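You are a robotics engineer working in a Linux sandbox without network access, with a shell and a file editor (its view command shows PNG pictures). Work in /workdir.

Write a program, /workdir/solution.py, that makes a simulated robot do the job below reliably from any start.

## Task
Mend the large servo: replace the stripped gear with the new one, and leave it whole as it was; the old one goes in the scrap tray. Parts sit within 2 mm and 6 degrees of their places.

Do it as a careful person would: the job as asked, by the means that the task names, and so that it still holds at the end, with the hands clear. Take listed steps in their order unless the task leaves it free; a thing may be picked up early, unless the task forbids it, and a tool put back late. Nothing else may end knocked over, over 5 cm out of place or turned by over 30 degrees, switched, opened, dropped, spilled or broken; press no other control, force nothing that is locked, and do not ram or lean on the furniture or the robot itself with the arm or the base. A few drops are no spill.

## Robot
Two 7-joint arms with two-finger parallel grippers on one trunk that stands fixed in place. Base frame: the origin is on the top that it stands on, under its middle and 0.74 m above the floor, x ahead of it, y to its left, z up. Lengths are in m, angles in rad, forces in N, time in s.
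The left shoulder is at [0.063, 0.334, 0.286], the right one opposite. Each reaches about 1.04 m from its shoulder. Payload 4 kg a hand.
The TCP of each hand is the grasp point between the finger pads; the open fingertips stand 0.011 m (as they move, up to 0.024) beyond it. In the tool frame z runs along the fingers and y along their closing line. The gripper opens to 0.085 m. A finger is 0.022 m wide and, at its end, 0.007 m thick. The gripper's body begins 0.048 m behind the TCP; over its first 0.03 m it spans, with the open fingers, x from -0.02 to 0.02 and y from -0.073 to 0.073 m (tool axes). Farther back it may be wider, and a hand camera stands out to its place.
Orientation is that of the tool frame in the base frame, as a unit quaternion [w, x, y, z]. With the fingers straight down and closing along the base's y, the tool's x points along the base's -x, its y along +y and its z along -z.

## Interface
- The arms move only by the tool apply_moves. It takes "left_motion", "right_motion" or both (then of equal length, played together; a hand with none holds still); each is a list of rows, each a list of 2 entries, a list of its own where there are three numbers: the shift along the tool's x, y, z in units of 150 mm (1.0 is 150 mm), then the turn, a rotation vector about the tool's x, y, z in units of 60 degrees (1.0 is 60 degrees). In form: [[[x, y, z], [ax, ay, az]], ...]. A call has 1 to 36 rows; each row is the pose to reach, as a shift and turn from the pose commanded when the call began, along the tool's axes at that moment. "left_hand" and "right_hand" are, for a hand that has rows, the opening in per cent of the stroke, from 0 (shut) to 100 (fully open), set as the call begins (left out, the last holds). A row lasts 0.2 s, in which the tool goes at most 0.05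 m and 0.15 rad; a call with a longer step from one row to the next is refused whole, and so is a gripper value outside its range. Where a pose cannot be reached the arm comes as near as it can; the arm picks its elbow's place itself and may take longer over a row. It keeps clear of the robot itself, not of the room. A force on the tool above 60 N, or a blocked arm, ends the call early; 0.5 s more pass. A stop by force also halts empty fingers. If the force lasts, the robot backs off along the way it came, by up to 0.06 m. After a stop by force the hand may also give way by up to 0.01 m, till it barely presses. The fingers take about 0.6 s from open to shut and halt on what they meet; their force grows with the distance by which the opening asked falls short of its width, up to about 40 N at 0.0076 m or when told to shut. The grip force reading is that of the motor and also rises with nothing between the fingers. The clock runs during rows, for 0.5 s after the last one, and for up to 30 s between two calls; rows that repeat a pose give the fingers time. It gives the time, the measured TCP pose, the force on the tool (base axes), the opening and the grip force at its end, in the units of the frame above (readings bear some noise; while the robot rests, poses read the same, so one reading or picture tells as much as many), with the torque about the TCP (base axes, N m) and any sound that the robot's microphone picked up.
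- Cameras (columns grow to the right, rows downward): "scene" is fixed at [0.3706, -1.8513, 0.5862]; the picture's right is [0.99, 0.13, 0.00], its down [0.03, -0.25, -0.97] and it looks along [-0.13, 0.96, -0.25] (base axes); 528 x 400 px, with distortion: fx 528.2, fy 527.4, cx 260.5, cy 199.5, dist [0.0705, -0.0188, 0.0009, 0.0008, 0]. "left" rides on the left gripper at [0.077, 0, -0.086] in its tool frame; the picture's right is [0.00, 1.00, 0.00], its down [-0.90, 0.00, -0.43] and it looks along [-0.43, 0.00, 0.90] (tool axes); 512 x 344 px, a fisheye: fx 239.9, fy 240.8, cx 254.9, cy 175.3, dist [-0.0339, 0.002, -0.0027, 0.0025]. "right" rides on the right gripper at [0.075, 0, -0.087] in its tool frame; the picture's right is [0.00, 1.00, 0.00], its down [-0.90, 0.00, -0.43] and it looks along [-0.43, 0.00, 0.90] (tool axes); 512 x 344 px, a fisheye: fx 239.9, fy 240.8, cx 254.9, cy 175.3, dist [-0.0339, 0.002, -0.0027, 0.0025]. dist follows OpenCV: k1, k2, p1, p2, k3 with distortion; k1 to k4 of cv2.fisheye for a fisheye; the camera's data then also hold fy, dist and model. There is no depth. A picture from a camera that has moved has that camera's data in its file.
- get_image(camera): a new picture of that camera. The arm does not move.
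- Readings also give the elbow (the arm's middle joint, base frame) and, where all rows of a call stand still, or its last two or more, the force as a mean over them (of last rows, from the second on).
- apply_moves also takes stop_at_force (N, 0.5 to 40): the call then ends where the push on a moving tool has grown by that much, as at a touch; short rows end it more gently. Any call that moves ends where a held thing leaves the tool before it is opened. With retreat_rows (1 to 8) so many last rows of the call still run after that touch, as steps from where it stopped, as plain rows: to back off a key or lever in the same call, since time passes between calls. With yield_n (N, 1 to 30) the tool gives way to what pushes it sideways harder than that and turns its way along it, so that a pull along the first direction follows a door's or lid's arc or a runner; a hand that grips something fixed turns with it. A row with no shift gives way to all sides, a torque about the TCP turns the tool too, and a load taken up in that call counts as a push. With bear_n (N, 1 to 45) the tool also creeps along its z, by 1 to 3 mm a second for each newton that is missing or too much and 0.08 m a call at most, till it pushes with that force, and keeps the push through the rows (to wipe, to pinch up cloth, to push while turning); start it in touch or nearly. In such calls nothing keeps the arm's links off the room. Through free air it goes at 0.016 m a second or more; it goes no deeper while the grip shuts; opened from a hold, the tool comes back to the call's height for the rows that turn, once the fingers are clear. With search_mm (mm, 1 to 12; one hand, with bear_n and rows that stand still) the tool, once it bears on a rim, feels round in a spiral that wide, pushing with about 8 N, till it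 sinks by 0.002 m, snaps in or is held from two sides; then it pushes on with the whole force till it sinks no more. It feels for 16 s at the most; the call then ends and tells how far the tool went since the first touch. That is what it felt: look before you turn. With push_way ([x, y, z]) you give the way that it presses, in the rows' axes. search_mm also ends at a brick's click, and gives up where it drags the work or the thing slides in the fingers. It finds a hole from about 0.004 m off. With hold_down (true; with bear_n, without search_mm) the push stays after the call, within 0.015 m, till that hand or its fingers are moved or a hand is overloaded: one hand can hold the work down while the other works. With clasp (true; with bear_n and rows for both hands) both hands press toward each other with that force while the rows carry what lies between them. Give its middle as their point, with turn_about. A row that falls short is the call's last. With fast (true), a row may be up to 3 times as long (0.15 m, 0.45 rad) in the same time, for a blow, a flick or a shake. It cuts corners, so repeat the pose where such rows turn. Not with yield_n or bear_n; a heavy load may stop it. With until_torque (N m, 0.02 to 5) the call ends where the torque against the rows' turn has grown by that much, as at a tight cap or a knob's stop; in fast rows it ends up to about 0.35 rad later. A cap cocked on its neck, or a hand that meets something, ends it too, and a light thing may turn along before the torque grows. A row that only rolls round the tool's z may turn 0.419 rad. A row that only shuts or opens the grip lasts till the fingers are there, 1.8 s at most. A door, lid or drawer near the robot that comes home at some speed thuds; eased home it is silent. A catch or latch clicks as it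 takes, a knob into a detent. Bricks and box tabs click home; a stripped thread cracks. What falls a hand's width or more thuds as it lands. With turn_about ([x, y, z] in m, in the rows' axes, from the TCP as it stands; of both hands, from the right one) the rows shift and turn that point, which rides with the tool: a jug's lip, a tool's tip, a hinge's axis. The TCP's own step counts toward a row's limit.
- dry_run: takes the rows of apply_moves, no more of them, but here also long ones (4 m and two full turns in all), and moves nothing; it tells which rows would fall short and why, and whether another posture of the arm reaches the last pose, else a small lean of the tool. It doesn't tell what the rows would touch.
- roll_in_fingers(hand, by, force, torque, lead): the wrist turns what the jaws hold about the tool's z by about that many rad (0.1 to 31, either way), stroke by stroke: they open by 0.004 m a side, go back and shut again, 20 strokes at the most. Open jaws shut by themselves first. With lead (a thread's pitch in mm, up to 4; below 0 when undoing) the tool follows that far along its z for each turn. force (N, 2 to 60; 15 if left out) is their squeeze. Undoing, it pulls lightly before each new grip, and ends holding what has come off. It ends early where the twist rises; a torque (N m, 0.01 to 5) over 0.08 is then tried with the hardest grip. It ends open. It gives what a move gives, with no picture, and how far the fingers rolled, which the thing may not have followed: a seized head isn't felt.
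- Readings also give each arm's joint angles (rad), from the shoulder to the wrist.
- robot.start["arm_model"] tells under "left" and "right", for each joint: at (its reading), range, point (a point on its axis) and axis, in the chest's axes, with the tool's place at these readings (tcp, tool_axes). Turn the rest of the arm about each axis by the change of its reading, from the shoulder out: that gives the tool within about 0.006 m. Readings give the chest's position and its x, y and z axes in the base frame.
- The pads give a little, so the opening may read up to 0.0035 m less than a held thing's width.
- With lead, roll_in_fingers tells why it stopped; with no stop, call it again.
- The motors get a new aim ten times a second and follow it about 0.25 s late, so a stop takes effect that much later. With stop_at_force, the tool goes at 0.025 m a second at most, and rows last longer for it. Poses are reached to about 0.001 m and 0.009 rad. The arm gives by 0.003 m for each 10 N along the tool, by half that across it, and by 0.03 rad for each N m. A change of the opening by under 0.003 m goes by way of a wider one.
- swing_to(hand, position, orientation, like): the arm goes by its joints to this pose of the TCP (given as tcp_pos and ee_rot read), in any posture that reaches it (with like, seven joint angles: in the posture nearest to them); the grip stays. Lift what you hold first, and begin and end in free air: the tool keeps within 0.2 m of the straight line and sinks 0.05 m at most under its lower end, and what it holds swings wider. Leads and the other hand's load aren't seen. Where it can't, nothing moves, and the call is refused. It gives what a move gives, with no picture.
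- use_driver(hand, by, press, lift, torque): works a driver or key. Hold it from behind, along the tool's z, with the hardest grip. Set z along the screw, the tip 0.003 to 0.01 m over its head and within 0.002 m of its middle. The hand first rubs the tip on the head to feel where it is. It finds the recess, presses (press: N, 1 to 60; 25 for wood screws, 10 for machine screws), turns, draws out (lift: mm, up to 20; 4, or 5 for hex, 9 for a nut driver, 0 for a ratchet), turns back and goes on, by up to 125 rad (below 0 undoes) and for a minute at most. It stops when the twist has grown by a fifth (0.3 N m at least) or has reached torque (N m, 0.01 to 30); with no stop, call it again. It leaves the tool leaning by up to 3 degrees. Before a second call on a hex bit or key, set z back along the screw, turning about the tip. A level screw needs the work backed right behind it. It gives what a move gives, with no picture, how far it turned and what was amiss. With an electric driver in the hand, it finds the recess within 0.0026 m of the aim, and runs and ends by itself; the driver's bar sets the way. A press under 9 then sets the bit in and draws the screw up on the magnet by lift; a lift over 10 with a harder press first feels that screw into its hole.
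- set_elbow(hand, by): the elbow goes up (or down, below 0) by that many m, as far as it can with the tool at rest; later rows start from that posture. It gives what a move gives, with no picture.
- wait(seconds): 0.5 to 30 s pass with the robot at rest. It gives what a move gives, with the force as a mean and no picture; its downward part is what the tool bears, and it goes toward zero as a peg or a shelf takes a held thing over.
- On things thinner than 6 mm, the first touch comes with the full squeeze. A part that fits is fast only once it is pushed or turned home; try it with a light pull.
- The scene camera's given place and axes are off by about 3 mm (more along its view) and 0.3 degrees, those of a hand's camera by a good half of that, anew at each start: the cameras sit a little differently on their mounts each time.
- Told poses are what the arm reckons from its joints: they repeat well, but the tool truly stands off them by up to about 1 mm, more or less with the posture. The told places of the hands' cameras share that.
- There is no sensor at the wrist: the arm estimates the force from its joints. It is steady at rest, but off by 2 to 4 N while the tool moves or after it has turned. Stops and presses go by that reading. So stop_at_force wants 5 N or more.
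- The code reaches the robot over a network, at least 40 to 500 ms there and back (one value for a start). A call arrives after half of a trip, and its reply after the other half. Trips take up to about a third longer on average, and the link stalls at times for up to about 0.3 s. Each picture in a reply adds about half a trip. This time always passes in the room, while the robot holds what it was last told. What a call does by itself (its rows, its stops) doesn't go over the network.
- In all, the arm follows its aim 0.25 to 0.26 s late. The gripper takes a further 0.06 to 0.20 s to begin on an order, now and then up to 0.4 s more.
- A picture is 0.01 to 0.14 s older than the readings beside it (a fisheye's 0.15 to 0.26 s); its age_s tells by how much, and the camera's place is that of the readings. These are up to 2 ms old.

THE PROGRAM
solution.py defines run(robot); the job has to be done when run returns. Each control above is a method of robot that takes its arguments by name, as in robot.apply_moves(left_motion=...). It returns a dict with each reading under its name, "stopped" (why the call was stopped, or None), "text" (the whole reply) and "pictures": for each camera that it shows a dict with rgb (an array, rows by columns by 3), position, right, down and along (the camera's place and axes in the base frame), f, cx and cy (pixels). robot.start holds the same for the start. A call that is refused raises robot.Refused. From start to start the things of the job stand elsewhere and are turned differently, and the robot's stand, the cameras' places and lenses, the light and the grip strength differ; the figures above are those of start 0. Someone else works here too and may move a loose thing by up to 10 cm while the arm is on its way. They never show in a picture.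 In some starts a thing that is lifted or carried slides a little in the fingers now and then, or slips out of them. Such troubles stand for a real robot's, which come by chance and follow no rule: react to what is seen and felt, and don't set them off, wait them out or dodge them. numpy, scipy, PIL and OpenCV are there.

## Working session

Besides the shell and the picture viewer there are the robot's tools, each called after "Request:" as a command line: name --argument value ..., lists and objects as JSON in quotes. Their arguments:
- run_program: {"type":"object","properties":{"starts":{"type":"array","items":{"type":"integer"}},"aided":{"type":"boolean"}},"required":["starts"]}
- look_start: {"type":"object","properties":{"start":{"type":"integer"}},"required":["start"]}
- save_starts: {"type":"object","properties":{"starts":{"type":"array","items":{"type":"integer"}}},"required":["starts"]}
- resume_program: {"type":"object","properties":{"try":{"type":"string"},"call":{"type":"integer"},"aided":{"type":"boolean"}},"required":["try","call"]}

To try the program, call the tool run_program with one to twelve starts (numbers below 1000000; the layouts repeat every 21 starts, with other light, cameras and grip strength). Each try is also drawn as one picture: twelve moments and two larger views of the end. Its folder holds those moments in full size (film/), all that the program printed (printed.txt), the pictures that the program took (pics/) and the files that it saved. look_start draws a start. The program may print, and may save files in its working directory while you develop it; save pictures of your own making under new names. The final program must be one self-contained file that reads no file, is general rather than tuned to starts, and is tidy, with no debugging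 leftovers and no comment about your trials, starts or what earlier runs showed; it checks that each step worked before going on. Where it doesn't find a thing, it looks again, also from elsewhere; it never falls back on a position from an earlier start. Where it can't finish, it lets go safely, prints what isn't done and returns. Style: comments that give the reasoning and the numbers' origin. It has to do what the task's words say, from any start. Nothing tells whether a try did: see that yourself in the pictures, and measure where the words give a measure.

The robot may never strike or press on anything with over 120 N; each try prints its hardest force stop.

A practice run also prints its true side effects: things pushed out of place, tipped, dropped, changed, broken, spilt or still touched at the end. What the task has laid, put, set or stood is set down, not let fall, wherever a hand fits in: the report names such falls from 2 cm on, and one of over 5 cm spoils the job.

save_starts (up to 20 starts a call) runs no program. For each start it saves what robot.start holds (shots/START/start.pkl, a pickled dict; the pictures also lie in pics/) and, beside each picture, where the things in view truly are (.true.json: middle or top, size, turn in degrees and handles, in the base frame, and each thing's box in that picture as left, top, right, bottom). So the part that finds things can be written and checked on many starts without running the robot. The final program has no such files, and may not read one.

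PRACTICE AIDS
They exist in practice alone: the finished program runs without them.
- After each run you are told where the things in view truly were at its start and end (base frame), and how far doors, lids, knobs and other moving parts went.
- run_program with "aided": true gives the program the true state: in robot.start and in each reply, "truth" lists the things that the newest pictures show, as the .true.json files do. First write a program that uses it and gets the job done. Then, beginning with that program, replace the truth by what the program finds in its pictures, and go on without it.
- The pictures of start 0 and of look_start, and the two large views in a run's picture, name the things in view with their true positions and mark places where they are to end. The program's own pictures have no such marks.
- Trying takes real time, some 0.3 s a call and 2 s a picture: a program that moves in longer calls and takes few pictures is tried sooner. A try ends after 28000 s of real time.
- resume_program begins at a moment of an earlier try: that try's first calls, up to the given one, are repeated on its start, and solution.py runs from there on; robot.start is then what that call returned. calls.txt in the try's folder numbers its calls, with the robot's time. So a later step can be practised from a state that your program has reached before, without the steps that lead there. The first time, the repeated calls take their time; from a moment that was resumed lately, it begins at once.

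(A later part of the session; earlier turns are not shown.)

```bash
cd /workdir && cat dev/p6_scout.py; cat dev/jit.py; cat dev/starts.py
```

```text
# ======================================================================
# Finding things
# ======================================================================

def presence(views, colour, level):
    """For each cell, how much of this colour the views show at this height over it; near views count most."""
    total, weights = 0.0, 2.0
    for view in views:
        points = GRID + level * UP
        pixels = view.project(points)
        weight = sample(view.seen, pixels) / ((points - view.position) ** 2).sum(2) ** 1.5
        total, weights = total + weight * sample(view.likeness(colour), pixels), weights + weight
    return total / weights


def peak(score, least):
    """The place that scores highest, or None if even that is under the least."""
    return GRID.reshape(-1, 3)[np.argmax(score)] if score.max() > least else None


def cells_within(radius, spot):
    """The cells this near to the spot."""
    return np.linalg.norm((GRID - spot)[..., :2], axis=2) < radius


def resting(thing, spot, R):
    """The thing turned like this, with its middle over the spot and its lowest point at the spot's height."""
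    return Pose(spot - (R @ thing.middle) * [1, 1, 0] - (thing.corners @ R[2]).min() * UP, R)


def lowest(thing, pose):
    return pose.apply(thing.corners)[:, 2].min()


def best_fit(views, thing, guesses, leeway, doubt=lambda pose: 0.0, rivals=()):
    """Fit the most promising guesses. Gives the best of them and the rivals."""
    guesses = sorted(guesses, key=lambda pose: doubt(pose) - agreement(views, thing, pose, roughly=True))
    poses = [fit_thing(views, thing, pose, leeway) for pose in guesses[:10]]
    return max([*rivals, *poses], key=lambda pose: agreement(views, thing, pose) - doubt(pose))


def ways_to_lie(part):
    """Turns of the part, such that a fit gets to any other from one of them."""
    if part.round:
        return [np.eye(3), turn_y(np.pi)] + [turn_z(yaw) @ turn_y(tilt)
                                             for yaw in all_round(8) for tilt in (0.5, 1.0, 1.57, 2.1, 2.6)]
    skews = [0 * UP, 0.52 * UP, -0.52 * UP, [0.78, 0, 0], [0, 0.78, 0]]
    return [turn(skew) @ R for skew in skews for R in Rotation.create_group("O").as_matrix()]


class Scout:
    """Takes the pictures, keeps the map up to date and finds the things."""

    def __init__(self, link, bench, arms):
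        self.link, self.bench, self.arms = link, bench, arms
        self.views, self.bare = [], []   # the newest views, and the cells that the last three showed bare

    def look(self, arm):
        picture = self.link.call("get_image", camera=arm.name)["pictures"][arm.name]
        view = View(picture, arm.measured, arm.width, arm.mount, self.bench.bare_points(),
                    TRUNK + [arm.foot, arm.other.foot])
        self.views, self.bare = self.views[-11:] + [view], self.bare[-2:] + [self.bench.carve(view)]
        return view

    def survey(self):
        """Both hands look at the bench from high up, and find out where they can wait."""
        # No wall stands in the robot, or between its arms and where its hands are.
        self.bench.pillars = [0 * UP] + [arm.foot[0] for arm in self.arms]
        for arm in self.arms:
            self.bench.no_wall_between(arm.foot[0] + cylinder(0.28, 0, 0))
            self.bench.no_wall_between(arm.stations(0).p + cylinder(0.24, 0, 0))
            self.bench.no_wall_between(arm.pose.p + cylinder(0.22, 0, 0))
        # The arm on whose side both hands stand has to make way first.
        order = sorted(self.arms, key=lambda arm: -arm.side * (arm.pose.p[1] + arm.other.pose.p[1]))
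        for arm in order:
            arm.take_station()
        for arm in order:
            self.look(arm)
        for arm in order:
            arm.choose_home()
        for arm in order:
            if arm.travel(arm.stations(-55)):
                self.look(arm.other)     # which is at home now
                self.look(arm)

    def look_at(self, arm, point, earlier=()):
        """A close view of the point, from another side than the earlier ones. None if there is none."""
        yaw, lean, away, aside = combinations(all_round(12), (0, -0.25, 0.25, 0.6), (0.085, 0.13, 0.2, 0.3),
                                              ((0, 0), (0.06, 0), (0, 0.07), (0, -0.07)))
        axes = tool_down(yaw, lean)
        tools = Pose(point - Pose(0 * UP, axes).apply(np.c_[aside, away]), axes)
        sights = unit(tools.apply(CAMERA_IN_TOOL) - point)
        rays = point + sights[:, None] * np.linspace(0.03, 0.15, 7)[:, None]
        hidden = self.bench.headroom(rays, np.full(7, 0.008)) < 0
        for a, b, radius in TRUNK + [arm.foot, arm.other.foot]:
            hidden |= distance_to_segment(rays, a, b) < radius + 0.01
        cost = 12 * away + 3 * np.abs(lean) + 12 * np.hypot(*aside.T) + 2 * hidden.any(1) + 0.5 * hidden.sum(1)
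        for view in earlier:
            parallax = np.linalg.norm(sights - unit(view.position - point), axis=1)
            cost += 2 * ramp(parallax, 0.6, 0) + 2 * ramp(np.abs(wrap(yaw - view.tool.yaw)), np.pi / 2, 0)
        opening = STROKE if arm.part is None else None
        cost[arm.room(tools, STROKE, arm.load(opening or arm.width)) < 0.005] = np.inf
        return None if arm.travel_to_best(tools, cost, opening, tools) is None else self.look(arm)

    def look_round(self, point, count):
        """So many close views of the point, by the first arm that gets there."""
        views = []
        for arm in self.arms:
            while len(views) < count and (view := self.look_at(arm, point, views)):
                views.append(view)
        return views

    def search(self, thing, near, views, score, inspect):
        """Inspect the places that score best, and look from ever farther off till one passes."""
        lookouts = GRID[::30, ::30][self.bench.indoors[::30, ::30]]
        lookouts = [near * [1, 1, 0], *lookouts[np.argsort(np.linalg.norm(lookouts - near, axis=1))[:12]]]
        tried, fresh = [], []
        while len(tried) < 12:
            # The pictures of parts on the leaflet lie on something tall; what has fallen, on a spot seen bare.
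            likely = (ramp(around(self.bench.heights() < 0.13, 0.1), 0.3, 0.7)
                      * (1 + 0.5 * around(self.bench.carved == 0, 0.01))
                      * ramp(np.linalg.norm(GRID - near, axis=2), 1.5, 0.1))
            for spot in tried:
                likely[cells_within(0.03, spot)] *= 0.35
            # A faint spot is worth a close look only once the wide looks have shown nothing better.
            spot = peak(score(views) * likely, 0.2 + 0.015 * len(lookouts)) if views else None
            if spot is not None:
                tried.append(spot)
                thing.pose = inspect(spot)
                if thing.pose is not None:
                    return
            elif lookouts:
                views = fresh = fresh[-1:] + self.look_round(lookouts.pop(0) + 0.07 * UP, 1)
            else:
                break
        raise Missing(f"the {thing.name} is nowhere to be seen")

    def find_servo(self, servo, cover, wheel):
        """A red box with blue round it, and a yellow wheel that tells its ends apart."""
        members = [(cover, cover.seat), (wheel, wheel.seat)]

        def score(views):
            red = around(presence(views, "red", 0.065), 0.025)
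            return 4 * red * ramp(around(presence(views, "blue", 0.005), 0.06), 0.02, 0.12)

        def inspect(spot):
            self.arms.sort(key=lambda arm: abs(np.linalg.norm(spot - arm.foot[0]) - 0.45))
            views = self.look_round(spot + 0.065 * UP, 2)
            if len(views) < 2 or (spot := peak(score(views) * cells_within(0.08, spot), 0.15)) is None:
                return None
            # The wheel hides one end of the cover, so the reddest spot lies up to 20 mm toward the other.
            guesses = [Pose(spot, turn_z(yaw)) * Pose([x, 0, 0]) for yaw in all_round(8) for x in (0, 0.015)]
            poses = [fit(views, members, guess, ON_A_LEVEL, 0.015) for guess in guesses]
            scores = [min(agreement(views, part, pose * seat) for part, seat in members) for pose in poses]
            return poses[np.argmax(scores)] if max(scores) > 0.45 else None

        # The search spreads from the middle of what both arms reach.
        middle = np.mean([arm.stations(-65).p for arm in self.arms], 0) * [1, 1, 0]
        self.search(servo, middle, self.views, score, inspect)

    def calibrate(self, arm, servo, cover, wheel):
        """Seen from three sides, the servo shows both where it is and how the camera really sits."""
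        point = servo.pose.p + 0.065 * UP
        views = [view for view in self.views
                 if view.mount is arm.mount and np.linalg.norm(view.tool.p - point) < 0.12]
        while len(views) < 3 and (view := self.look_at(arm, point, views)):
            views.append(view)
        if len(views) < 2:
            raise Trouble("the servo can't be seen from near")
        servo.pose = fit(views, [(cover, cover.seat), (wheel, wheel.seat)], servo.pose, ON_A_LEVEL, mount=arm.mount)

    def find_tray(self, tray, near, views=()):
        def score(views):
            steel = presence(views, tray.colour, 0.012)
            return around(steel, 0.035) - 1.5 * around(steel, 0.085, 0.07)

        def inspect(spot):
            views = self.unhidden(self.look_round(spot + 0.06 * UP, 2), tray, 0.012)
            if len(views) < 2 or (spot := peak(score(views) * cells_within(0.05, spot), 0.15)) is None:
                return None
            pose = best_fit(views, tray, [Pose(spot, turn_z(yaw / 2)) for yaw in all_round(8)], ON_A_LEVEL)
            return pose if agreement(views, tray, pose) > 0.7 else None

        self.search(tray, near, views, score, inspect)

    def part_score(self, views, part, floor=0.0):
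        """For each cell, how much it looks like a patch of the part's colour and size."""
        level = floor + part.middle[2] + 0.003
        like = presence(self.unhidden(views, part, level), part.colour, level)
        return around(like, 0.8 * part.half_width) - 1.5 * around(like, part.radius + 0.02, part.radius + 0.008)

    def unhidden(self, views, thing, level):
        """The views, less what the other things hide of this one at this height. On the servo it
        lies on top of them all, and the tray hides only what can't be told from its steel."""
        others = [other for other in self.bench.known(but=[thing])
                  if level < DECK and (thing.colour == "plain" or other.colour != "steel")]
        return [view.past(others, level) for view in views]

    def find_part(self, part, near, views=()):
        self.search(part, near, views, lambda some: self.part_score(some, part), lambda spot: self.inspect(part, spot))

    def inspect(self, part, spot):
        """How the part lies within 4 cm of this spot, by three close views; None if it isn't there."""
        floor = spot[2]
        views = self.look_round(spot + 0.01 * UP, 3)
        if len(views) < 2:
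            return None
        spot = peak(self.part_score(views, part, floor) * cells_within(0.04, spot), 0.15)
        if spot is None:
            return None
        views = self.unhidden(views, part, floor + part.middle[2])
        rim = cells_within(part.radius + 0.015, spot) & ~cells_within(part.radius + 0.005, spot)
        alone = ramp(np.any(self.bare[-len(views):], 0)[rim].mean(), 0.6, 0.85)
        was = part.last_pose.R if part.last_pose else np.eye(3)

        def doubt(pose):
            """From above, upright and upside down look much alike; but nothing sinks into what
            bears it, and with bare bench all round it, it has nothing else to lie on."""
            height = lowest(part, pose) - floor
            change = pose.tilt if part.round else np.linalg.norm(turn_of(pose.R @ was.T))
            return 0.005 * change + 0.2 * ramp(height, -0.002, -0.008) + 0.2 * alone * ramp(height, 0.003, 0.009)

        turns, heights = ways_to_lie(part), floor + np.array([0, 0.012, 0.024] if floor else [0])
        guesses = [resting(part, spot + height * UP, R) for R in turns for height in heights]
        pose = best_fit(views, part, guesses, ANY_WAY, doubt)
        # A fit finds the middle even where it has the turn wrong, so all turns are tried again
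        # from there; the flipped ones get a round of their own, as they have much the same outline.
        for some in (turns, [R for R in turns if R[2, 2] < -0.4], turns):
            guesses = [pose * Pose(part.middle - R @ part.middle, R) for R in some]
            pose = best_fit(views, part, guesses, ANY_WAY, doubt, [pose])
        # Look-alikes score up to 0.65, but don't turn up on a spot that was bare before.
        was_bare = self.bench.carved[cells_under(pose.apply(part.middle))] == 0
        match = agreement(views, part, pose)
        if match < (0.6 if was_bare else 0.7):
            return None
        # The wheel and the brass gear have one colour, and someone may have moved the other one here.
        for other in self.bench.known(but=[part]):
            if other.colour == part.colour == "yellow" and not other.seated:
                standing = fit_thing(views, other, resting(other, spot, other.pose.R), ON_A_LEVEL)
                if agreement(views, other, standing) > match:
                    other.pose = standing
                    return None
        if part.round:       # its turn doesn't show, and is taken to be what it was
            pose.R = was @ turn(tip_over(was.T @ pose.axis))
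        # A free fit is good to about 7 degrees and 3 mm, so within 0.2 rad and 5 mm it stands on the bench.
        if pose.tilt < 0.2 and pose.p[2] < 0.005:
            pose = fit_thing(views, part, resting(part, pose.p * [1, 1, 0], turn_z(pose.yaw)), ON_A_LEVEL)
        return pose

    def confirm(self, arm, thing):
        """Look whether the thing still lies where it is believed to, and refine that."""
        view, = self.unhidden([self.look(arm)], thing, thing.place[2])
        if view.agreement(thing, thing.pose)[1] < 0.5:
            return True          # it is hidden from here; the fingers will tell
        pose = fit_thing([view], thing, thing.pose, ON_A_LEVEL, reach=0.006)
        if agreement([view], thing, pose) > (0.68 if pose.tilt < 0.01 else 0.55):     # toppled, it shades itself
            thing.pose = pose
            return True
        thing.lose()
        return False

    def sees_gear_in(self, tray):
        """A grey gear has the colour of the steel, but its teeth stand out from the smooth floor."""
        views = self.unhidden(self.look_round(tray.pose.p + 0.04 * UP, 2), tray, 0.012)
        if not views or agreement(views, tray, tray.pose) < 0.6:
            tray.lose()
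            raise Trouble(f"the {tray.name} is no longer where it was")
        floor = tray.pose.apply(0.001 * np.dstack(np.meshgrid(np.arange(-36, 37), np.arange(-26, 27), 8)))
        for view in views:
            pixels = view.project(floor)
            shade = np.log(sample(view.bright, pixels) + 0.1)
            # Spots and corners curve both ways, a streak of light only one way.
            xx, yy, xy = (ndimage.gaussian_filter(shade, 1.5, order, mode="nearest")
                          for order in ((2, 0), (0, 2), (1, 1)))
            spots = np.sqrt(np.abs(xx * yy - xy ** 2)) * ndimage.minimum_filter(sample(view.seen, pixels), 11)
            if ndimage.gaussian_filter(spots, 4).max() > 0.0135:     # empty: up to 0.010; with a gear: from 0.018
                return True
        return False
__name__='x'
exec(open('/workdir/dev/starts.py').read())
rng=np.random.default_rng(0); bad=0;N=0
for d in sorted(os.listdir('shots'),key=int):
  S0=load(f'shots/{d}/start.pkl')
  for k in range(6):
    S=dict(S0)
    for n in('left','right'):
        p=np.array(S[n+'_tcp_pos'])+rng.uniform(-.05,.05,3); p[2]=rng.uniform(.24,.39); S[n+'_tcp_pos']=p
    if np.linalg.norm((S['left_tcp_pos']-S['right_tcp_pos'])[:2])<.24: continue
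    J=job(S); N+=1
    for A in sorted(J.arms,key=lambda arm:-arm.side*(arm.pose.p[1]+arm.other.pose.p[1])):
        if A._plan(A.stations(0),STROKE) is None: bad+=1; print('NONE',d,A.name,A.pose.p,A.other.pose.p,A.slack(A.pose[None]),A.solve(A.pose[None])[0],A.clearance(A.pose[None],STROKE,A.load(STROKE))); continue
        A.pose=A.stations(0); J.link.readings.update({A.name+'_tcp_pos':A.pose.p,A.name+'_elbow':A.solve(A.pose[None])[1][0]})
print(bad,'of',N)
exec(open('/workdir/dev/off.py').read())
def job(S):
    class R: start=S; Refused=Exception
    J=Job(R); B=J.bench
    B.pillars=[0*UP]+[a.foot[0] for a in J.arms]
    for a in J.arms:
        B.no_wall_between(a.foot[0]+cylinder(.28,0,0)); B.no_wall_between(a.stations(0).p+cylinder(.24,0,0)); B.no_wall_between(a.pose.p+cylinder(.22,0,0))
    return J
if __name__=='__main__':
  for d in sorted(os.listdir('shots'),key=lambda d:(int(d)%21,int(d))):
    S=load(f'shots/{d}/start.pkl'); J=job(S)
    for A in sorted(J.arms,key=lambda arm:-arm.side*(arm.pose.p[1]+arm.other.pose.p[1])):
        q=A.read('joint angles'); w=A._plan(A.stations(0),STROKE); c=A.solve(A.pose[None]); e=np.linalg.norm(c[1][0]-A.read('elbow'))
        if w is None or len(w)>2 or q[1]<.1 or abs(q[2])>1.25 or e>.2: print(d,int(d)%21,A.name,A.pose.p,q,'twist %.2f elbow off %.2f'%(c[0][0,6],e),'way',w and len(w))
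        A.pose=A.home=A.stations(0); J.link.readings.update({A.name+'_tcp_pos':A.pose.p,A.name+'_elbow':A.solve(A.pose[None])[1][0]})
```

```bash
cd /workdir && cat dev/p7_job.py
```

```text
# ======================================================================
# The job
# ======================================================================

CLEARANCE = 0.02         # the fingers come down this much wider than what they take


def pinch(spot, yaws, leans, cants=0.0):
    """Tool poses that have the end of the pads over the spot, and their lowest corner at its height.

    The pads (22 mm wide) touch 4 mm from their end, and the more they lean the nearer to their
    low corner. A cant tips the closing line itself, and one open finger comes down by it.
    """
    aside = -0.007 * np.clip(leans / 0.6, -1, 1)
    rise = (0.011 - np.abs(aside)) * np.abs(np.sin(leans)) + 0.004 * np.cos(leans) + 0.008 * np.abs(cants)
    touch = np.c_[aside, 0 * aside, np.full(len(aside), finger_reach(0.02) - 0.004)]
    axes = turn_z(yaws) @ turn(np.multiply.outer(cants, [1.0, 0.0, 0.0])) @ tool_down(0.0, leans)
    return (Pose(spot, axes) * Pose(-touch)).raised(rise)


def upright_grasps(part, any_way=False):
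    """Tool poses, in the part's frame, that hold it as it goes on the servo.

    To be pressed home it is held within 20 degrees of its axis. Only to get it out of a tight
    place the hand may lean till the camera or the wrist nears the bench.
    """
    leans = np.arange(-4, 7) * 0.175 if any_way else np.arange(-2, 3) * 0.175
    yaws, leans, cants, along = combinations(all_round((48 if any_way else 24) if part.round else 2), leans,
                                             (0, 0.22, -0.22) if any_way else (0,),
                                             (0,) if part.round else (0, 0.012, -0.012))
    return pinch(np.outer(along, [1, 0, 0]) + (part.tips - 0.001 * any_way) * UP, yaws, leans, cants)


def level_grasps(part):
    """Grasps that close along a level line, for a part that has toppled or is hemmed in.
    Gives for each of twelve lines the tool poses in the part's frame, their costs, and the width met."""
    R = part.pose.R
    square = np.cross(R[:, 2], UP) if part.round else R[:, np.argmin(np.abs(R[2, :2]))]
    height = max(part.place[2] - 0.006, lowest(part, part.pose) + 0.002, 0.002)
    for yaw in np.arctan2(square[1], square[0]) + all_round(24)[:12]:
        line = turn_z(yaw)[:, 1]
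        span = (part.pose.apply(part.corners) - part.place) @ line
        yaws, leans = combinations((yaw, yaw + np.pi), np.linspace(-0.75, 1.2, 14))
        spot = np.r_[part.place[:2], height] + (span.max() + span.min()) / 2 * line
        grasps = part.pose.inverse() * pinch(spot, yaws, leans)
        # Held squarely across its axis, it is righted by a lean of the hand: by up to 100 degrees at
        # a time, so from upside down by way of its side. The cover stands safer on its long side.
        own = np.abs(line @ R)
        askew = np.arcsin(min(own[2], 1)) if part.round else np.arccos(min(own[:2].max(), 1)) + 0.2 * own[1]
        lean_needed = np.arccos(np.clip(grasps.R[:, 2] @ tool_down(0.0, 0.2)[2], -1, 1))
        yield grasps, 8 + 4 * lean_needed ** 2 + 2 * leans ** 2 + 20 * min(askew, 0.7), np.ptp(span)


# Grasps of one width by one arm: tool poses in the part's frame, the ways that they are come at
# from, the poses that this begins at, and their efforts. sure: it is known how the part will be held.
Offer = namedtuple("Offer", "arm grasps ways hovers efforts width opening sure")


class Job:
    def __init__(self, robot):
        self.servo, self.tray = make_servo(), make_tray()
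        self.wheel, self.cover, self.output, self.stripped, self.new = self.parts = make_parts()
        for part in self.parts[:4]:
            part.seated = True
        self.bench = Bench([self.servo, self.tray, *self.parts])
        self.link = Link(robot)
        left, right = self.arms = [Arm(self.link, name, self.bench) for name in ("left", "right")]
        left.other, right.other = right, left
        self.scout = Scout(self.link, self.bench, self.arms)
        self.groping = False             # a middle gear is being felt for on the deck
        self.over_tray = False           # the stripped gear has left the fingers over the tray

    @property
    def main(self):
        """The arm that does all work on the servo; the other one only fetches and carries."""
        return self.arms[0]

    @property
    def holding(self):
        return any(arm.part is not None for arm in self.arms)

    def seat(self, part):
        return self.servo.pose * part.seat

    def seats(self, part):
        """What was taken off goes back turned as it was; the new gear may go on any way round."""
        return self.seat(part) * Pose(0 * UP, turn_z(all_round(24 if part is self.new else 1)))

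    def over_servo(self, pose):
        return apart(pose, self.servo.pose) < 0.06 and pose.p[2] > 0.04

    # ---- choosing grasps

    def effort_at_seat(self, arm, part, tools, opening=None):
        # Held off its middle, a part is more easily twisted out of true.
        effort = arm.effort(tools, opening or part.grip + CLEARANCE, tips_fit=True) + 50 * apart(tools, self.seat(part))
        if part in (self.stripped, self.new):
            # The middle gear has the motor's pinion on one side and a pin on the other:
            # the fingers fit in only across the servo, within 15 degrees.
            effort[np.abs(tools.R[:, :, 1] @ self.servo.pose.R[:, 0]) > 0.27] = np.inf
        return effort

    def offer(self, arm, part, grasps, costs, width, clearance=CLEARANCE, sure=True):
        """From its seat a part is drawn straight up; elsewhere the hand comes and goes along its fingers."""
        tools, opening = part.pose * grasps, min(width + clearance, STROKE)
        ways = np.where(part.seated, UP, -tools.axis)
        if part.seated:
            efforts = self.effort_at_seat(arm, part, tools, opening)
        else:
            efforts = arm.effort(tools, opening, ways) + 50 * apart(tools, part.pose)
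        return Offer(arm, grasps, ways, tools.shifted(LIFT * ways), efforts + costs, width, opening, sure)

    def offers_to_move(self, arm, part):
        """All ways to get hold of the part."""
        grasps = upright_grasps(part, any_way=not part.seated)
        # With a lean or a cant, less of the pads lies on the part.
        costs = 6 * (np.pi - grasps.tilt) + 14 * np.abs(grasps.R[:, 2, 1])
        if self.groping:                 # just over the deck, and wide enough for a gear at its edge
            return [self.offer(arm, part, grasps.raised(0.002 - part.tips), costs, 0.036, sure=False)]
        if part.seated:
            return [self.offer(arm, part, grasps, costs, part.grip)]
        kinds = [(*kind, False) for kind in level_grasps(part)]
        if part.pose.tilt < 0.9:
            kinds.append((grasps, costs, part.grip, True))
        # Where room is short, the fingers make do with 4 mm a side.
        return [self.offer(arm, part, grasps, costs + extra, width, clearance, sure)
                for grasps, costs, width, sure in kinds for clearance, extra in ((CLEARANCE, 0), (0.008, 3))]

    def offer_to_mount(self, part):
        """Grasps with which the main arm can both take it and seat it."""
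        grasps = upright_grasps(part)
        self.bench.ignored = [other for other in self.parts if other.seated] + [part]     # those above will be off
        at_seat = np.min([self.effort_at_seat(self.main, part, seat * grasps) for seat in self.seats(part)], 0)
        self.bench.ignored = [part]
        return self.offer(self.main, part, grasps, 2 * at_seat, part.grip)

    # ---- taking

    def locate(self, part):
        """Find the part again if it was lost."""
        self.bench.ignored = [part]
        if part.pose is not None:
            return
        seat = self.seat(part)
        over_servo = self.over_servo(part.last_pose)
        # A plain gear can't be told from the dark grey deck by its colour, so it is felt for there, once.
        self.groping = over_servo and part.colour == "plain" and not self.groping
        if self.groping:
            part.pose, part.seated = seat, True
        elif over_servo and part.colour != "plain":
            part.pose = self.scout.inspect(part, seat.p - 0.003 * UP)
            part.seated = part.pose is not None and part.pose.tilt < 0.2 and apart(part.pose, seat) < 0.004
        if part.pose is None:
            self.scout.find_part(part, part.last_pose.p)

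    def pick(self, part, offer):
        arm, on_servo = offer.arm, self.over_servo(part.pose)
        index = arm.travel_to_best(offer.hovers, offer.efforts, offer.opening, part.pose * offer.grasps)
        if index is None:
            raise Trouble(f"there is no clear way to the {part.name}")
        if part.seated:
            self.scout.look(arm)         # for a fresh sight of the free places
        elif not self.scout.confirm(arm, part):
            raise Trouble(f"the {part.name} is no longer where it was")
        tool = part.pose * offer.grasps[index]
        arm.slide(tool.shifted(0.03 * offer.ways[index]))
        arm.feel(0.03, force=10, step=0.005, way=offer.ways[index])
        amiss, leeway = None, 0.003 if offer.sure else 0.006
        if np.linalg.norm(arm.measured.p - tool.p) > leeway:
            amiss = f"the fingers met something on their way to the {part.name}"
        else:
            arm.set_fingers(0)
            # The pads give, so the opening may read up to 3.5 mm less.
            if not max(offer.sure * (offer.width - 0.004), 0.005) < arm.width < offer.width + leeway:
                amiss = f"the fingers shut to {1000 * arm.width:.1f} mm, which isn't the {part.name}"
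        arm.held = arm.measured.inverse() * part.pose
        arm.held = arm.held.shifted([0, -arm.held.apply(part.middle)[1], 0])     # the fingers centre it
        part.lose()
        if amiss:
            arm.set_fingers(offer.opening)
            raise Trouble(amiss)
        arm.part, arm.sure, self.groping = part, offer.sure, False
        if on_servo:                     # it may hang on the shaft or a pin
            arm.hover = arm.pose.raised(LIFT)
        arm.back_off()

    def take(self, part, arms):
        """Have the part in hand, if it can well be done by the first of these arms. Gives the arm."""
        for arm in arms:
            if arm.part is part:
                return arm
        self.locate(part)
        offers = [offer for arm in arms for offer in self.offers_to_move(arm, part)]
        costs = [(offer.efforts + offer.arm.dislike(offer.hovers)).min() + 8 * arms.index(offer.arm)
                 for offer in offers]
        if not np.isfinite(min(costs)):
            part.lose()                  # new views may show more room round it
            raise Trouble(f"neither hand can get at the {part.name}")
        best = offers[np.argmin(costs)]
        self.pick(part, best)
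        return best.arm

    # ---- putting

    def parking_spots(self, part, arms):
        """Places with room for the part and the fingers that were just seen bare and that these arms reach."""
        free = self.bench.headroom(GRID[:, :, None] + 0.008 * UP, np.zeros(1))[..., 0] > 0
        clear = CELL * ndimage.distance_transform_edt(free & np.any(self.scout.bare, 0))[::4, ::4]
        spots, clear = GRID[::4, ::4][clear > part.radius + 0.012], clear[clear > part.radius + 0.012]
        cost = 10 * np.linalg.norm(spots - self.servo.pose.p, axis=1) + 2 * ramp(clear - part.radius, 0.035, 0.012)
        best = np.argsort(cost)[:200]
        spots, cost = spots[best], cost[best]
        for arm in arms if len(spots) else ():
            reach = [np.isfinite(arm.effort(Pose(spots + 0.03 * UP, tool_down(yaw)), STROKE)) for yaw in all_round(4)]
            cost += 10 * ramp(np.sum(reach, 0), 3, 0)
        best = np.argsort(cost)[:20]
        return spots[best], cost[best]

    def landings(self, arm, spots, costs):
        """Tool poses that set the held part down on one of the spots, as upright as can be, and their efforts."""
        part, held = arm.part, arm.held
        upright = np.arctan2(held.axis[0], -held.axis[2]) if abs(held.axis[1]) < 0.6 else 0.0
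        leans = np.r_[np.linspace(np.clip(upright, -0.75, 1.3), 0, 6), -0.2, 0.2, -0.4, 0.4, 0.7]
        spot, yaw, lean = combinations(range(len(spots)), arm.pose.yaw + all_round(12), np.unique(leans.round(2)))
        axes = Pose(0 * UP, tool_down(yaw, lean))
        tips = fingertips(arm.width)
        bottom = np.minimum(axes[:, None].apply(held.apply(part.corners))[..., 2].min(1),
                            axes[:, None].apply(tips[:, :3])[..., 2].min(1) - 0.005)
        tools = axes.shifted(spots[spot] - axes.apply(held.apply(part.middle)) * [1, 1, 0]).raised(-bottom)
        efforts = arm.effort(tools, min(arm.width + CLEARANCE, STROKE), tips_fit=True)
        return tools, efforts + costs[spot] + 15 * np.abs(lean - upright)

    def lay_down(self, arm, spots, costs, into=None):
        """Set the held part down by touch. False if none of the spots can be reached."""
        if not len(spots):
            return False
        tools, efforts = self.landings(arm, spots, costs)
        index = arm.travel_to_best(tools.raised(LIFT), efforts, onward=tools)
        if index is None:
            return False
        if into is not None and not self.scout.confirm(arm, into):
            raise Trouble(f"the {into.name} is no longer where it was")
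        if not arm.feel(LIFT - 0.012, force=10, step=0.005):
            arm.feel(0.02)
        # An early touch may be another thing there; if it comes again, the part hangs lower than was thought.
        if arm.measured.p[2] > tools[index].p[2] + 0.014 and arm.sure:
            arm.sure = False
            raise Trouble(f"the {arm.part.name} met something above its place")
        part, pose = arm.part, arm.measured * arm.held
        part.pose = resting(part, pose.apply(part.middle) * [1, 1, 0], turn_z(pose.yaw))
        if into is not None or not arm.sure or max(pose.tilt, part.last_pose.tilt) > 0.25:
            part.lose()                  # only a look will tell how it has come to rest
        self.let_go(arm)
        return True

    def let_go(self, arm):
        arm.part = None
        arm.set_fingers(arm.width + CLEARANCE / 2)
        arm.back_off()
        self.bench.ignored = []

    def park(self, arm, taker):
        if not self.lay_down(arm, *self.parking_spots(arm.part, {arm, taker})):
            self.scout.look_at(arm, self.servo.pose.p + 0.12 * UP, self.scout.views[-2:])
            raise Trouble(f"there is no free place for the {arm.part.name}")

    def insert(self, arm, part, goal):
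        """Lower the held part onto its pin or shaft till it is home."""
        def height():
            return arm.measured.p[2] - goal.p[2]

        def home(within):
            return self.link.snaps > snaps if part.snaps else height() < within

        snaps = self.link.snaps
        arm.feel(LIFT - part.engages - 0.005, force=10, step=0.005)
        for _ in range(4):
            # The arm stops up to 1 mm off its aim, and reads that well.
            arm.slide(arm.pose.shifted((goal.p - arm.measured.p) * [1, 1, 0]))
            arm.feel(height() + 0.007)
            if home(0.0015):
                return
            arm.search()
            # Anywhere but on its pin a gear stands 12 mm or more too high. Less than that
            # under the search's push means that it has slid down in the fingers.
            if home(0.007):
                return
            # The cover catches three times (on the shaft's tip, its shoulder and the deck's edge),
            # and feeling round drags it aside, so each time it starts from the middle again.
            arm.slide(goal.raised(height() + 0.003), 0.002)
        raise Trouble(f"the {part.name} doesn't go home")

    def press(self, part, spot):
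        """Push on this spot of a seated part with shut fingers. 6 N snaps it home, if it isn't yet."""
        # The closing line lies across the servo, so that the fingers' backs keep off the wheel.
        yaws, leans = combinations(np.add.outer(all_round(2), (0, 0.26, -0.26, 0.52, -0.52)).ravel(),
                                   np.arange(-2, 3) * 0.175)
        tools = part.pose * pinch(np.array(spot), yaws, leans)
        for arm in self.arms:
            if arm.travel_to_best(tools.raised(LIFT), arm.effort(tools, 0.0, tips_fit=True), 0.0) is not None:
                if not arm.feel(LIFT - 0.008, force=10, step=0.005):
                    arm.feel(0.016, force=10)
                arm.back_off()
                return

    # ---- the steps; each gives True once it is done, and is called again till then

    def find_servo(self):
        if self.servo.pose is None:
            self.scout.survey()
            self.scout.find_servo(self.servo, self.cover, self.wheel)
        efforts = [sum(self.effort_at_seat(arm, part, self.seat(part) * upright_grasps(part)).min()
                       for part in self.parts[:4]) for arm in self.arms]
        if not np.isfinite(min(efforts)):
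            self.servo.lose()
            raise Trouble("neither arm can work on the servo")
        # Changing the arm costs new pictures, so the other one has to be clearly better.
        if efforts[1] + 2 < efforts[0]:
            self.arms.reverse()
        for part in self.parts[:4]:
            part.pose = self.seat(part)
        return True

    def measure_servo(self):
        self.scout.calibrate(self.main, self.servo, self.cover, self.wheel)
        for part in self.parts[:4]:
            part.pose = self.seat(part)
        return True

    def find_loose_things(self):
        views = self.scout.views
        if self.tray.pose is None:
            self.scout.find_tray(self.tray, self.servo.pose.p, views)
        self.scout.find_part(self.new, self.servo.pose.p, views)
        return True

    def lay_ready(self, part):
        """Have the part stand on the bench, where the main arm can take it to its seat."""
        if not self.holding:
            self.locate(part)
            standing = part.pose.tilt < 0.01 and abs(part.pose.p[2]) < 0.001
            if standing and np.isfinite(self.offer_to_mount(part).efforts).any():
                return True
        self.park(self.take(part, self.arms), self.main)
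        return False

    def scrap(self, part):
        if self.tray.pose is None:
            self.scout.find_tray(self.tray, self.tray.last_pose.p)
        if part.pose is None and not self.holding:
            self.over_tray |= apart(part.last_pose, self.tray.pose) < 0.08
            if self.over_tray and self.scout.sees_gear_in(self.tray):
                return True
        # Its floor measures 92 by 72 mm; the open fingers need 25 mm on either side.
        offsets = np.array(list(itertools.product((0, -0.02, 0.02), (0, -0.01, 0.01), [TRAY_FLOOR])))
        grasps = self.tray.pose.raised(TRAY_FLOOR) * upright_grasps(part)
        arms = sorted(self.arms, key=lambda arm: np.isinf(arm.effort(grasps, 0.03, tips_fit=True)).all())
        arm = self.take(part, arms)
        if not self.lay_down(arm, self.tray.pose.apply(offsets), 100 * np.hypot(*offsets[:, :2].T), self.tray):
            self.park(arm, arm.other)
        return False

    def mount(self, part):
        # After a failed attempt the part is still in hand. It is then set down and taken anew,
        # which also puts it straight if it had slid in the fingers.
        if not self.lay_ready(part):
            return False
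        arm = self.main
        self.pick(part, self.offer_to_mount(part))
        tools = self.seats(part) * arm.held.inverse()
        index = arm.travel_to_best(tools.raised(LIFT), self.effort_at_seat(arm, part, tools))
        if index is None:
            raise Trouble("there is no clear way to the servo")
        self.insert(arm, part, tools[index])
        part.pose, part.seated = self.seat(part), True
        self.let_go(arm)
        return True

    def make_fast(self):
        """The push on the wheel can spring the cover. All is fast once each pop has had its snap."""
        for part, spot in ((self.cover, (-0.02, 0, 0.0235)), (self.wheel, (0, 0, 0.0155))):
            self.press(part, spot)
            if self.link.snaps >= self.link.pops:
                return True
        raise Trouble("the cover or the wheel was heard to come loose")

    def look_over(self):
        """The servo has to look as it did before it was opened."""
        views = self.scout.look_round(self.cover.place, 1)
        for part in (self.cover, self.wheel):
            if not views or agreement(views, part, self.seat(part)) < 0.45:
                raise Trouble(f"the {part.name} isn't seen in its place")
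        return True

    def clear_away(self):
        """Set down whatever is still held, and take the hands away."""
        for arm in self.arms:
            if arm.part is not None and not self.lay_down(arm, *self.parking_spots(arm.part, [arm])):
                arm.hover = arm.pose     # with no free place in reach, it goes down by touch where it is
                arm.feel(arm.pose.p[2])
                self.let_go(arm)
        for arm in self.arms:
            arm.go_home()
        return True

    def persist(self, step, *parts):
        last = "it doesn't come to lie as it should"
        for arm in self.arms:
            arm.choice, arm.shunned = None, []
        for _ in range(12):
            try:
                for arm in self.arms:
                    if arm.part is None and arm.width < 0.005:     # shut, maybe on a pin
                        arm.set_fingers(CLEARANCE)
                    arm.back_off()
                if step(*parts):
                    return
            except Missing:
                raise
            except Trouble as trouble:
                print(f"Trying again: {trouble}.")
                last = trouble
                for arm in self.arms:
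                    arm.shun_last_choice()
        raise Trouble(last)

    def mend(self):
        """Gives a line for each thing that isn't done."""
        # Everything is found before the servo is opened. The rest follows the leaflet.
        steps = [("finding the servo", self.find_servo),
                 ("measuring the servo's place", self.measure_servo),
                 ("finding the tray and the new gear", self.find_loose_things)]
        steps += [(f"taking off the {part.name}", self.lay_ready, part) for part in self.parts[:3]]
        scrapping = ("putting the stripped gear in the tray", self.scrap, self.stripped)
        steps += [scrapping]
        steps += [(f"fitting the {part.name}", self.mount, part) for part in (self.new, *self.parts[2::-1])]
        # At the end the tray is looked into once more, and the old gear fetched if it isn't there.
        steps += [("pressing all home", self.make_fast), ("looking the servo over", self.look_over), scrapping]
        undone = []
        while steps and not undone:
            what, step, *parts = steps.pop(0)
            try:
                self.persist(step, *parts)
            except Trouble as trouble:
                # An old gear that is off its pin but lost is no reason to leave the servo open.
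                if not (steps and step == self.scrap and isinstance(trouble, Missing)):
                    undone.append(f"{what} ({trouble})")
        undone += [what for what, *_ in steps]
        try:
            self.persist(self.clear_away)
        except Trouble as trouble:
            undone.append(f"taking the hands away ({trouble})")
        return undone


def run(robot):
    undone = Job(robot).mend()
    for line in undone:
        print(f"Not done: {line}.")
    if not undone:
        print("The servo is mended, and the stripped gear lies in the scrap tray.")
```

```bash
cd /workdir && cat dev/p4_bench.py; time python3 dev/jit.py
```

```text
# ======================================================================
# The map of the bench
# ======================================================================

CELL = 0.005
GRID = np.dstack(np.meshgrid(np.arange(-0.2, 0.8, CELL), np.arange(-1.0, 1.0, CELL), 0.0, indexing="ij"))
TALLEST = 0.27                       # the leaflet on its stand
LEVELS = (0.0, 0.01, 0.02, 0.035, 0.05, 0.07, 0.09, 0.12, 0.16, 0.21)
WALL = 9.0


def cells_under(points):
    """Their rows and their columns."""
    cells = np.round((points[..., :2] - GRID[0, 0, :2]) / CELL)
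    return tuple(np.moveaxis(np.clip(cells, 0, np.array(GRID.shape[:2]) - 1).astype(np.int32), -1, 0))


def footprint(points, margin=0.0):
    """The cells under the convex hull of these points."""
    hull = cv2.convexHull(np.stack(cells_under(points)[::-1], 1))
    under = cv2.fillConvexPoly(np.zeros(GRID.shape[:2], np.uint8), hull, 1)
    return cv2.dilate(under, disc(margin / CELL)) > 0


def around(values, outer, inner=0.0):
    """For each cell, the mean of the values between these distances from it."""
    kernel = disc(outer / CELL).astype(np.float32)
    if inner:
        hole = disc(inner / CELL)
        kernel -= np.pad(hole, (len(kernel) - len(hole)) // 2)
    return cv2.filter2D(values.astype(np.float32), -1, kernel / kernel.sum())


class Bench:
    """How high things may stand on each cell. What hasn't been seen counts as taken."""

    def __init__(self, things):
        self.things = things
        self.pillars = []                # where the robot stands; the arms keep clear of that by its model
        self.ignored = []                # what is no obstacle just now, such as the part being taken
        self.carved = np.full(GRID.shape[:2], TALLEST, np.float32)
        self.indoors = np.zeros(GRID.shape[:2], bool)
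        self._state, self._heights = None, {}

    def no_wall_between(self, points):
        self.indoors = footprint(np.vstack([GRID[self.indoors], points]))

    def bare_points(self):
        """Points of the bare top. Before any picture: the strip that the robot itself stands on."""
        bare = self.carved == 0
        if not bare.any():
            bare = footprint(box(0.3, 0.6, 0, 0) + [0.15, 0, 0])
        return GRID[::3, ::3][bare[::3, ::3]]

    def carve(self, view):
        """The air is free wherever the bench's top is seen through it. Gives the cells seen bare."""
        top = cv2.erode((view.likeness("bench") * view.seen > 0.5).astype(np.uint8), disc(1.5))
        _, labels, stats, _ = cv2.connectedComponentsWithStats(top, connectivity=4)
        # Small green patches are print, such as the squares of a chess diagram.
        top = (top * (stats[:, cv2.CC_STAT_AREA] > 2500)[labels]).astype(np.float32)
        for level in LEVELS[::-1]:
            free = sample(top, view.project(GRID + level * UP)) > 0.99
            self.carved = np.where(free, np.minimum(self.carved, np.float32(level)), self.carved)
        if free.any():
            self.no_wall_between(GRID[free])
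        return free

    def known(self, but=()):
        return [thing for thing in self.things if thing.pose is not None and thing not in but]

    def heights(self, radius=0.0):
        """The greatest height of anything unknown within this radius of each cell."""
        state = [self.carved, self.indoors] + [thing.pose for thing in self.things]
        if self._state is None or any(now is not then for now, then in zip(state, self._state)):
            heights = self.carved.copy()
            # Carving leaves a skirt round a thing, so what has a model is taken out of the map.
            for thing in self.known():
                heights[footprint(thing.pose.apply(thing.corners), 0.025)] = 0
            for pillar in self.pillars:
                heights[footprint(pillar + cylinder(0.16, 0, 0))] = 0
            self._state, self._heights = state, {0: np.where(self.indoors, heights, np.float32(WALL))}
        cells = int(np.ceil(radius / CELL))
        if cells not in self._heights:
            self._heights[cells] = cv2.dilate(self._heights[0], disc(cells))
        return self._heights[cells]

    def headroom(self, centres, radii):
        """How far spheres (..., k, 3) with these k radii are clear of the bench and of all that is on it."""
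        rows, columns = cells_under(centres)
        under = [self.heights(radius)[rows[..., k], columns[..., k]] for k, radius in enumerate(radii)]
        gaps = centres[..., 2] - np.stack(under, -1)
        for thing in self.known(but=self.ignored):
            near = np.linalg.norm(centres - thing.place, axis=-1) < thing.radius + radii + 0.04
            local = thing.pose.inverse().apply(centres[near])
            for piece in thing.pieces:       # each by the box round it; its place is good to 2 mm
                outside = local - np.clip(local, piece.min(0), piece.max(0))
                gaps[near] = np.minimum(gaps[near], np.linalg.norm(outside, axis=1) - 0.002)
        return gaps - radii
NONE 0 left [ 0.55 -0.08  0.24] [ 0.42 -0.33  0.32] [0.31] [[0.7  0.9  0.   0.66 0.   1.58 2.45]] [-0.05]
NONE 6 left [ 0.46 -0.1   0.25] [ 0.42 -0.33  0.32] [0.43] [[0.82 0.72 0.   0.98 0.   1.44 2.32]] [-0.04]
NONE 6 left [ 0.46 -0.06  0.25] [ 0.42 -0.33  0.32] [0.38] [[0.77 0.64 0.   1.12 0.   1.38 2.37]] [-0.04]
NONE 4200 left [ 0.52 -0.1   0.26] [ 0.42 -0.33  0.32] [0.34] [[ 0.75  0.85  0.    0.69 -0.    1.6   2.39]] [-0.03]
NONE 4202 left [0.14 0.62 0.29] [0.32 0.06 0.37] [-0.03] [[-1.32  0.01  0.    1.92  0.    1.21 -1.82]] [-0.]
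NONE 4202 left [0.13 0.63 0.26] [0.33 0.04 0.24] [0.02] [[-1.36  0.06  0.    1.95  0.    1.13 -1.79]] [-0.03]
NONE 4202 left [0.12 0.71 0.25] [0.38 0.06 0.35] [0.21] [[-1.4   0.25  0.    1.78  0.    1.12 -1.74]] [-0.04]
NONE 4206 right [ 0.32 -0.46  0.25] [0.48 0.01 0.3 ] [0.01] [[-0.47  0.05  0.    2.02 -0.    1.08 -2.67]] [-0.04]
NONE 4223 left [0.19 0.64 0.25] [ 0.38 -0.02  0.35] [0.09] [[-1.18  0.13  0.    1.91  0.    1.11 -1.96]] [-0.04]
NONE 4244 left [0.12 0.65 0.31] [0.38 0.08 0.25] [0.01] [[-1.37  0.05  0.    1.8   0.    1.3  -1.77]] [0.02]
10 of 387
real	0m30.433s
user	0m30.452s
sys	0m0.156s
```

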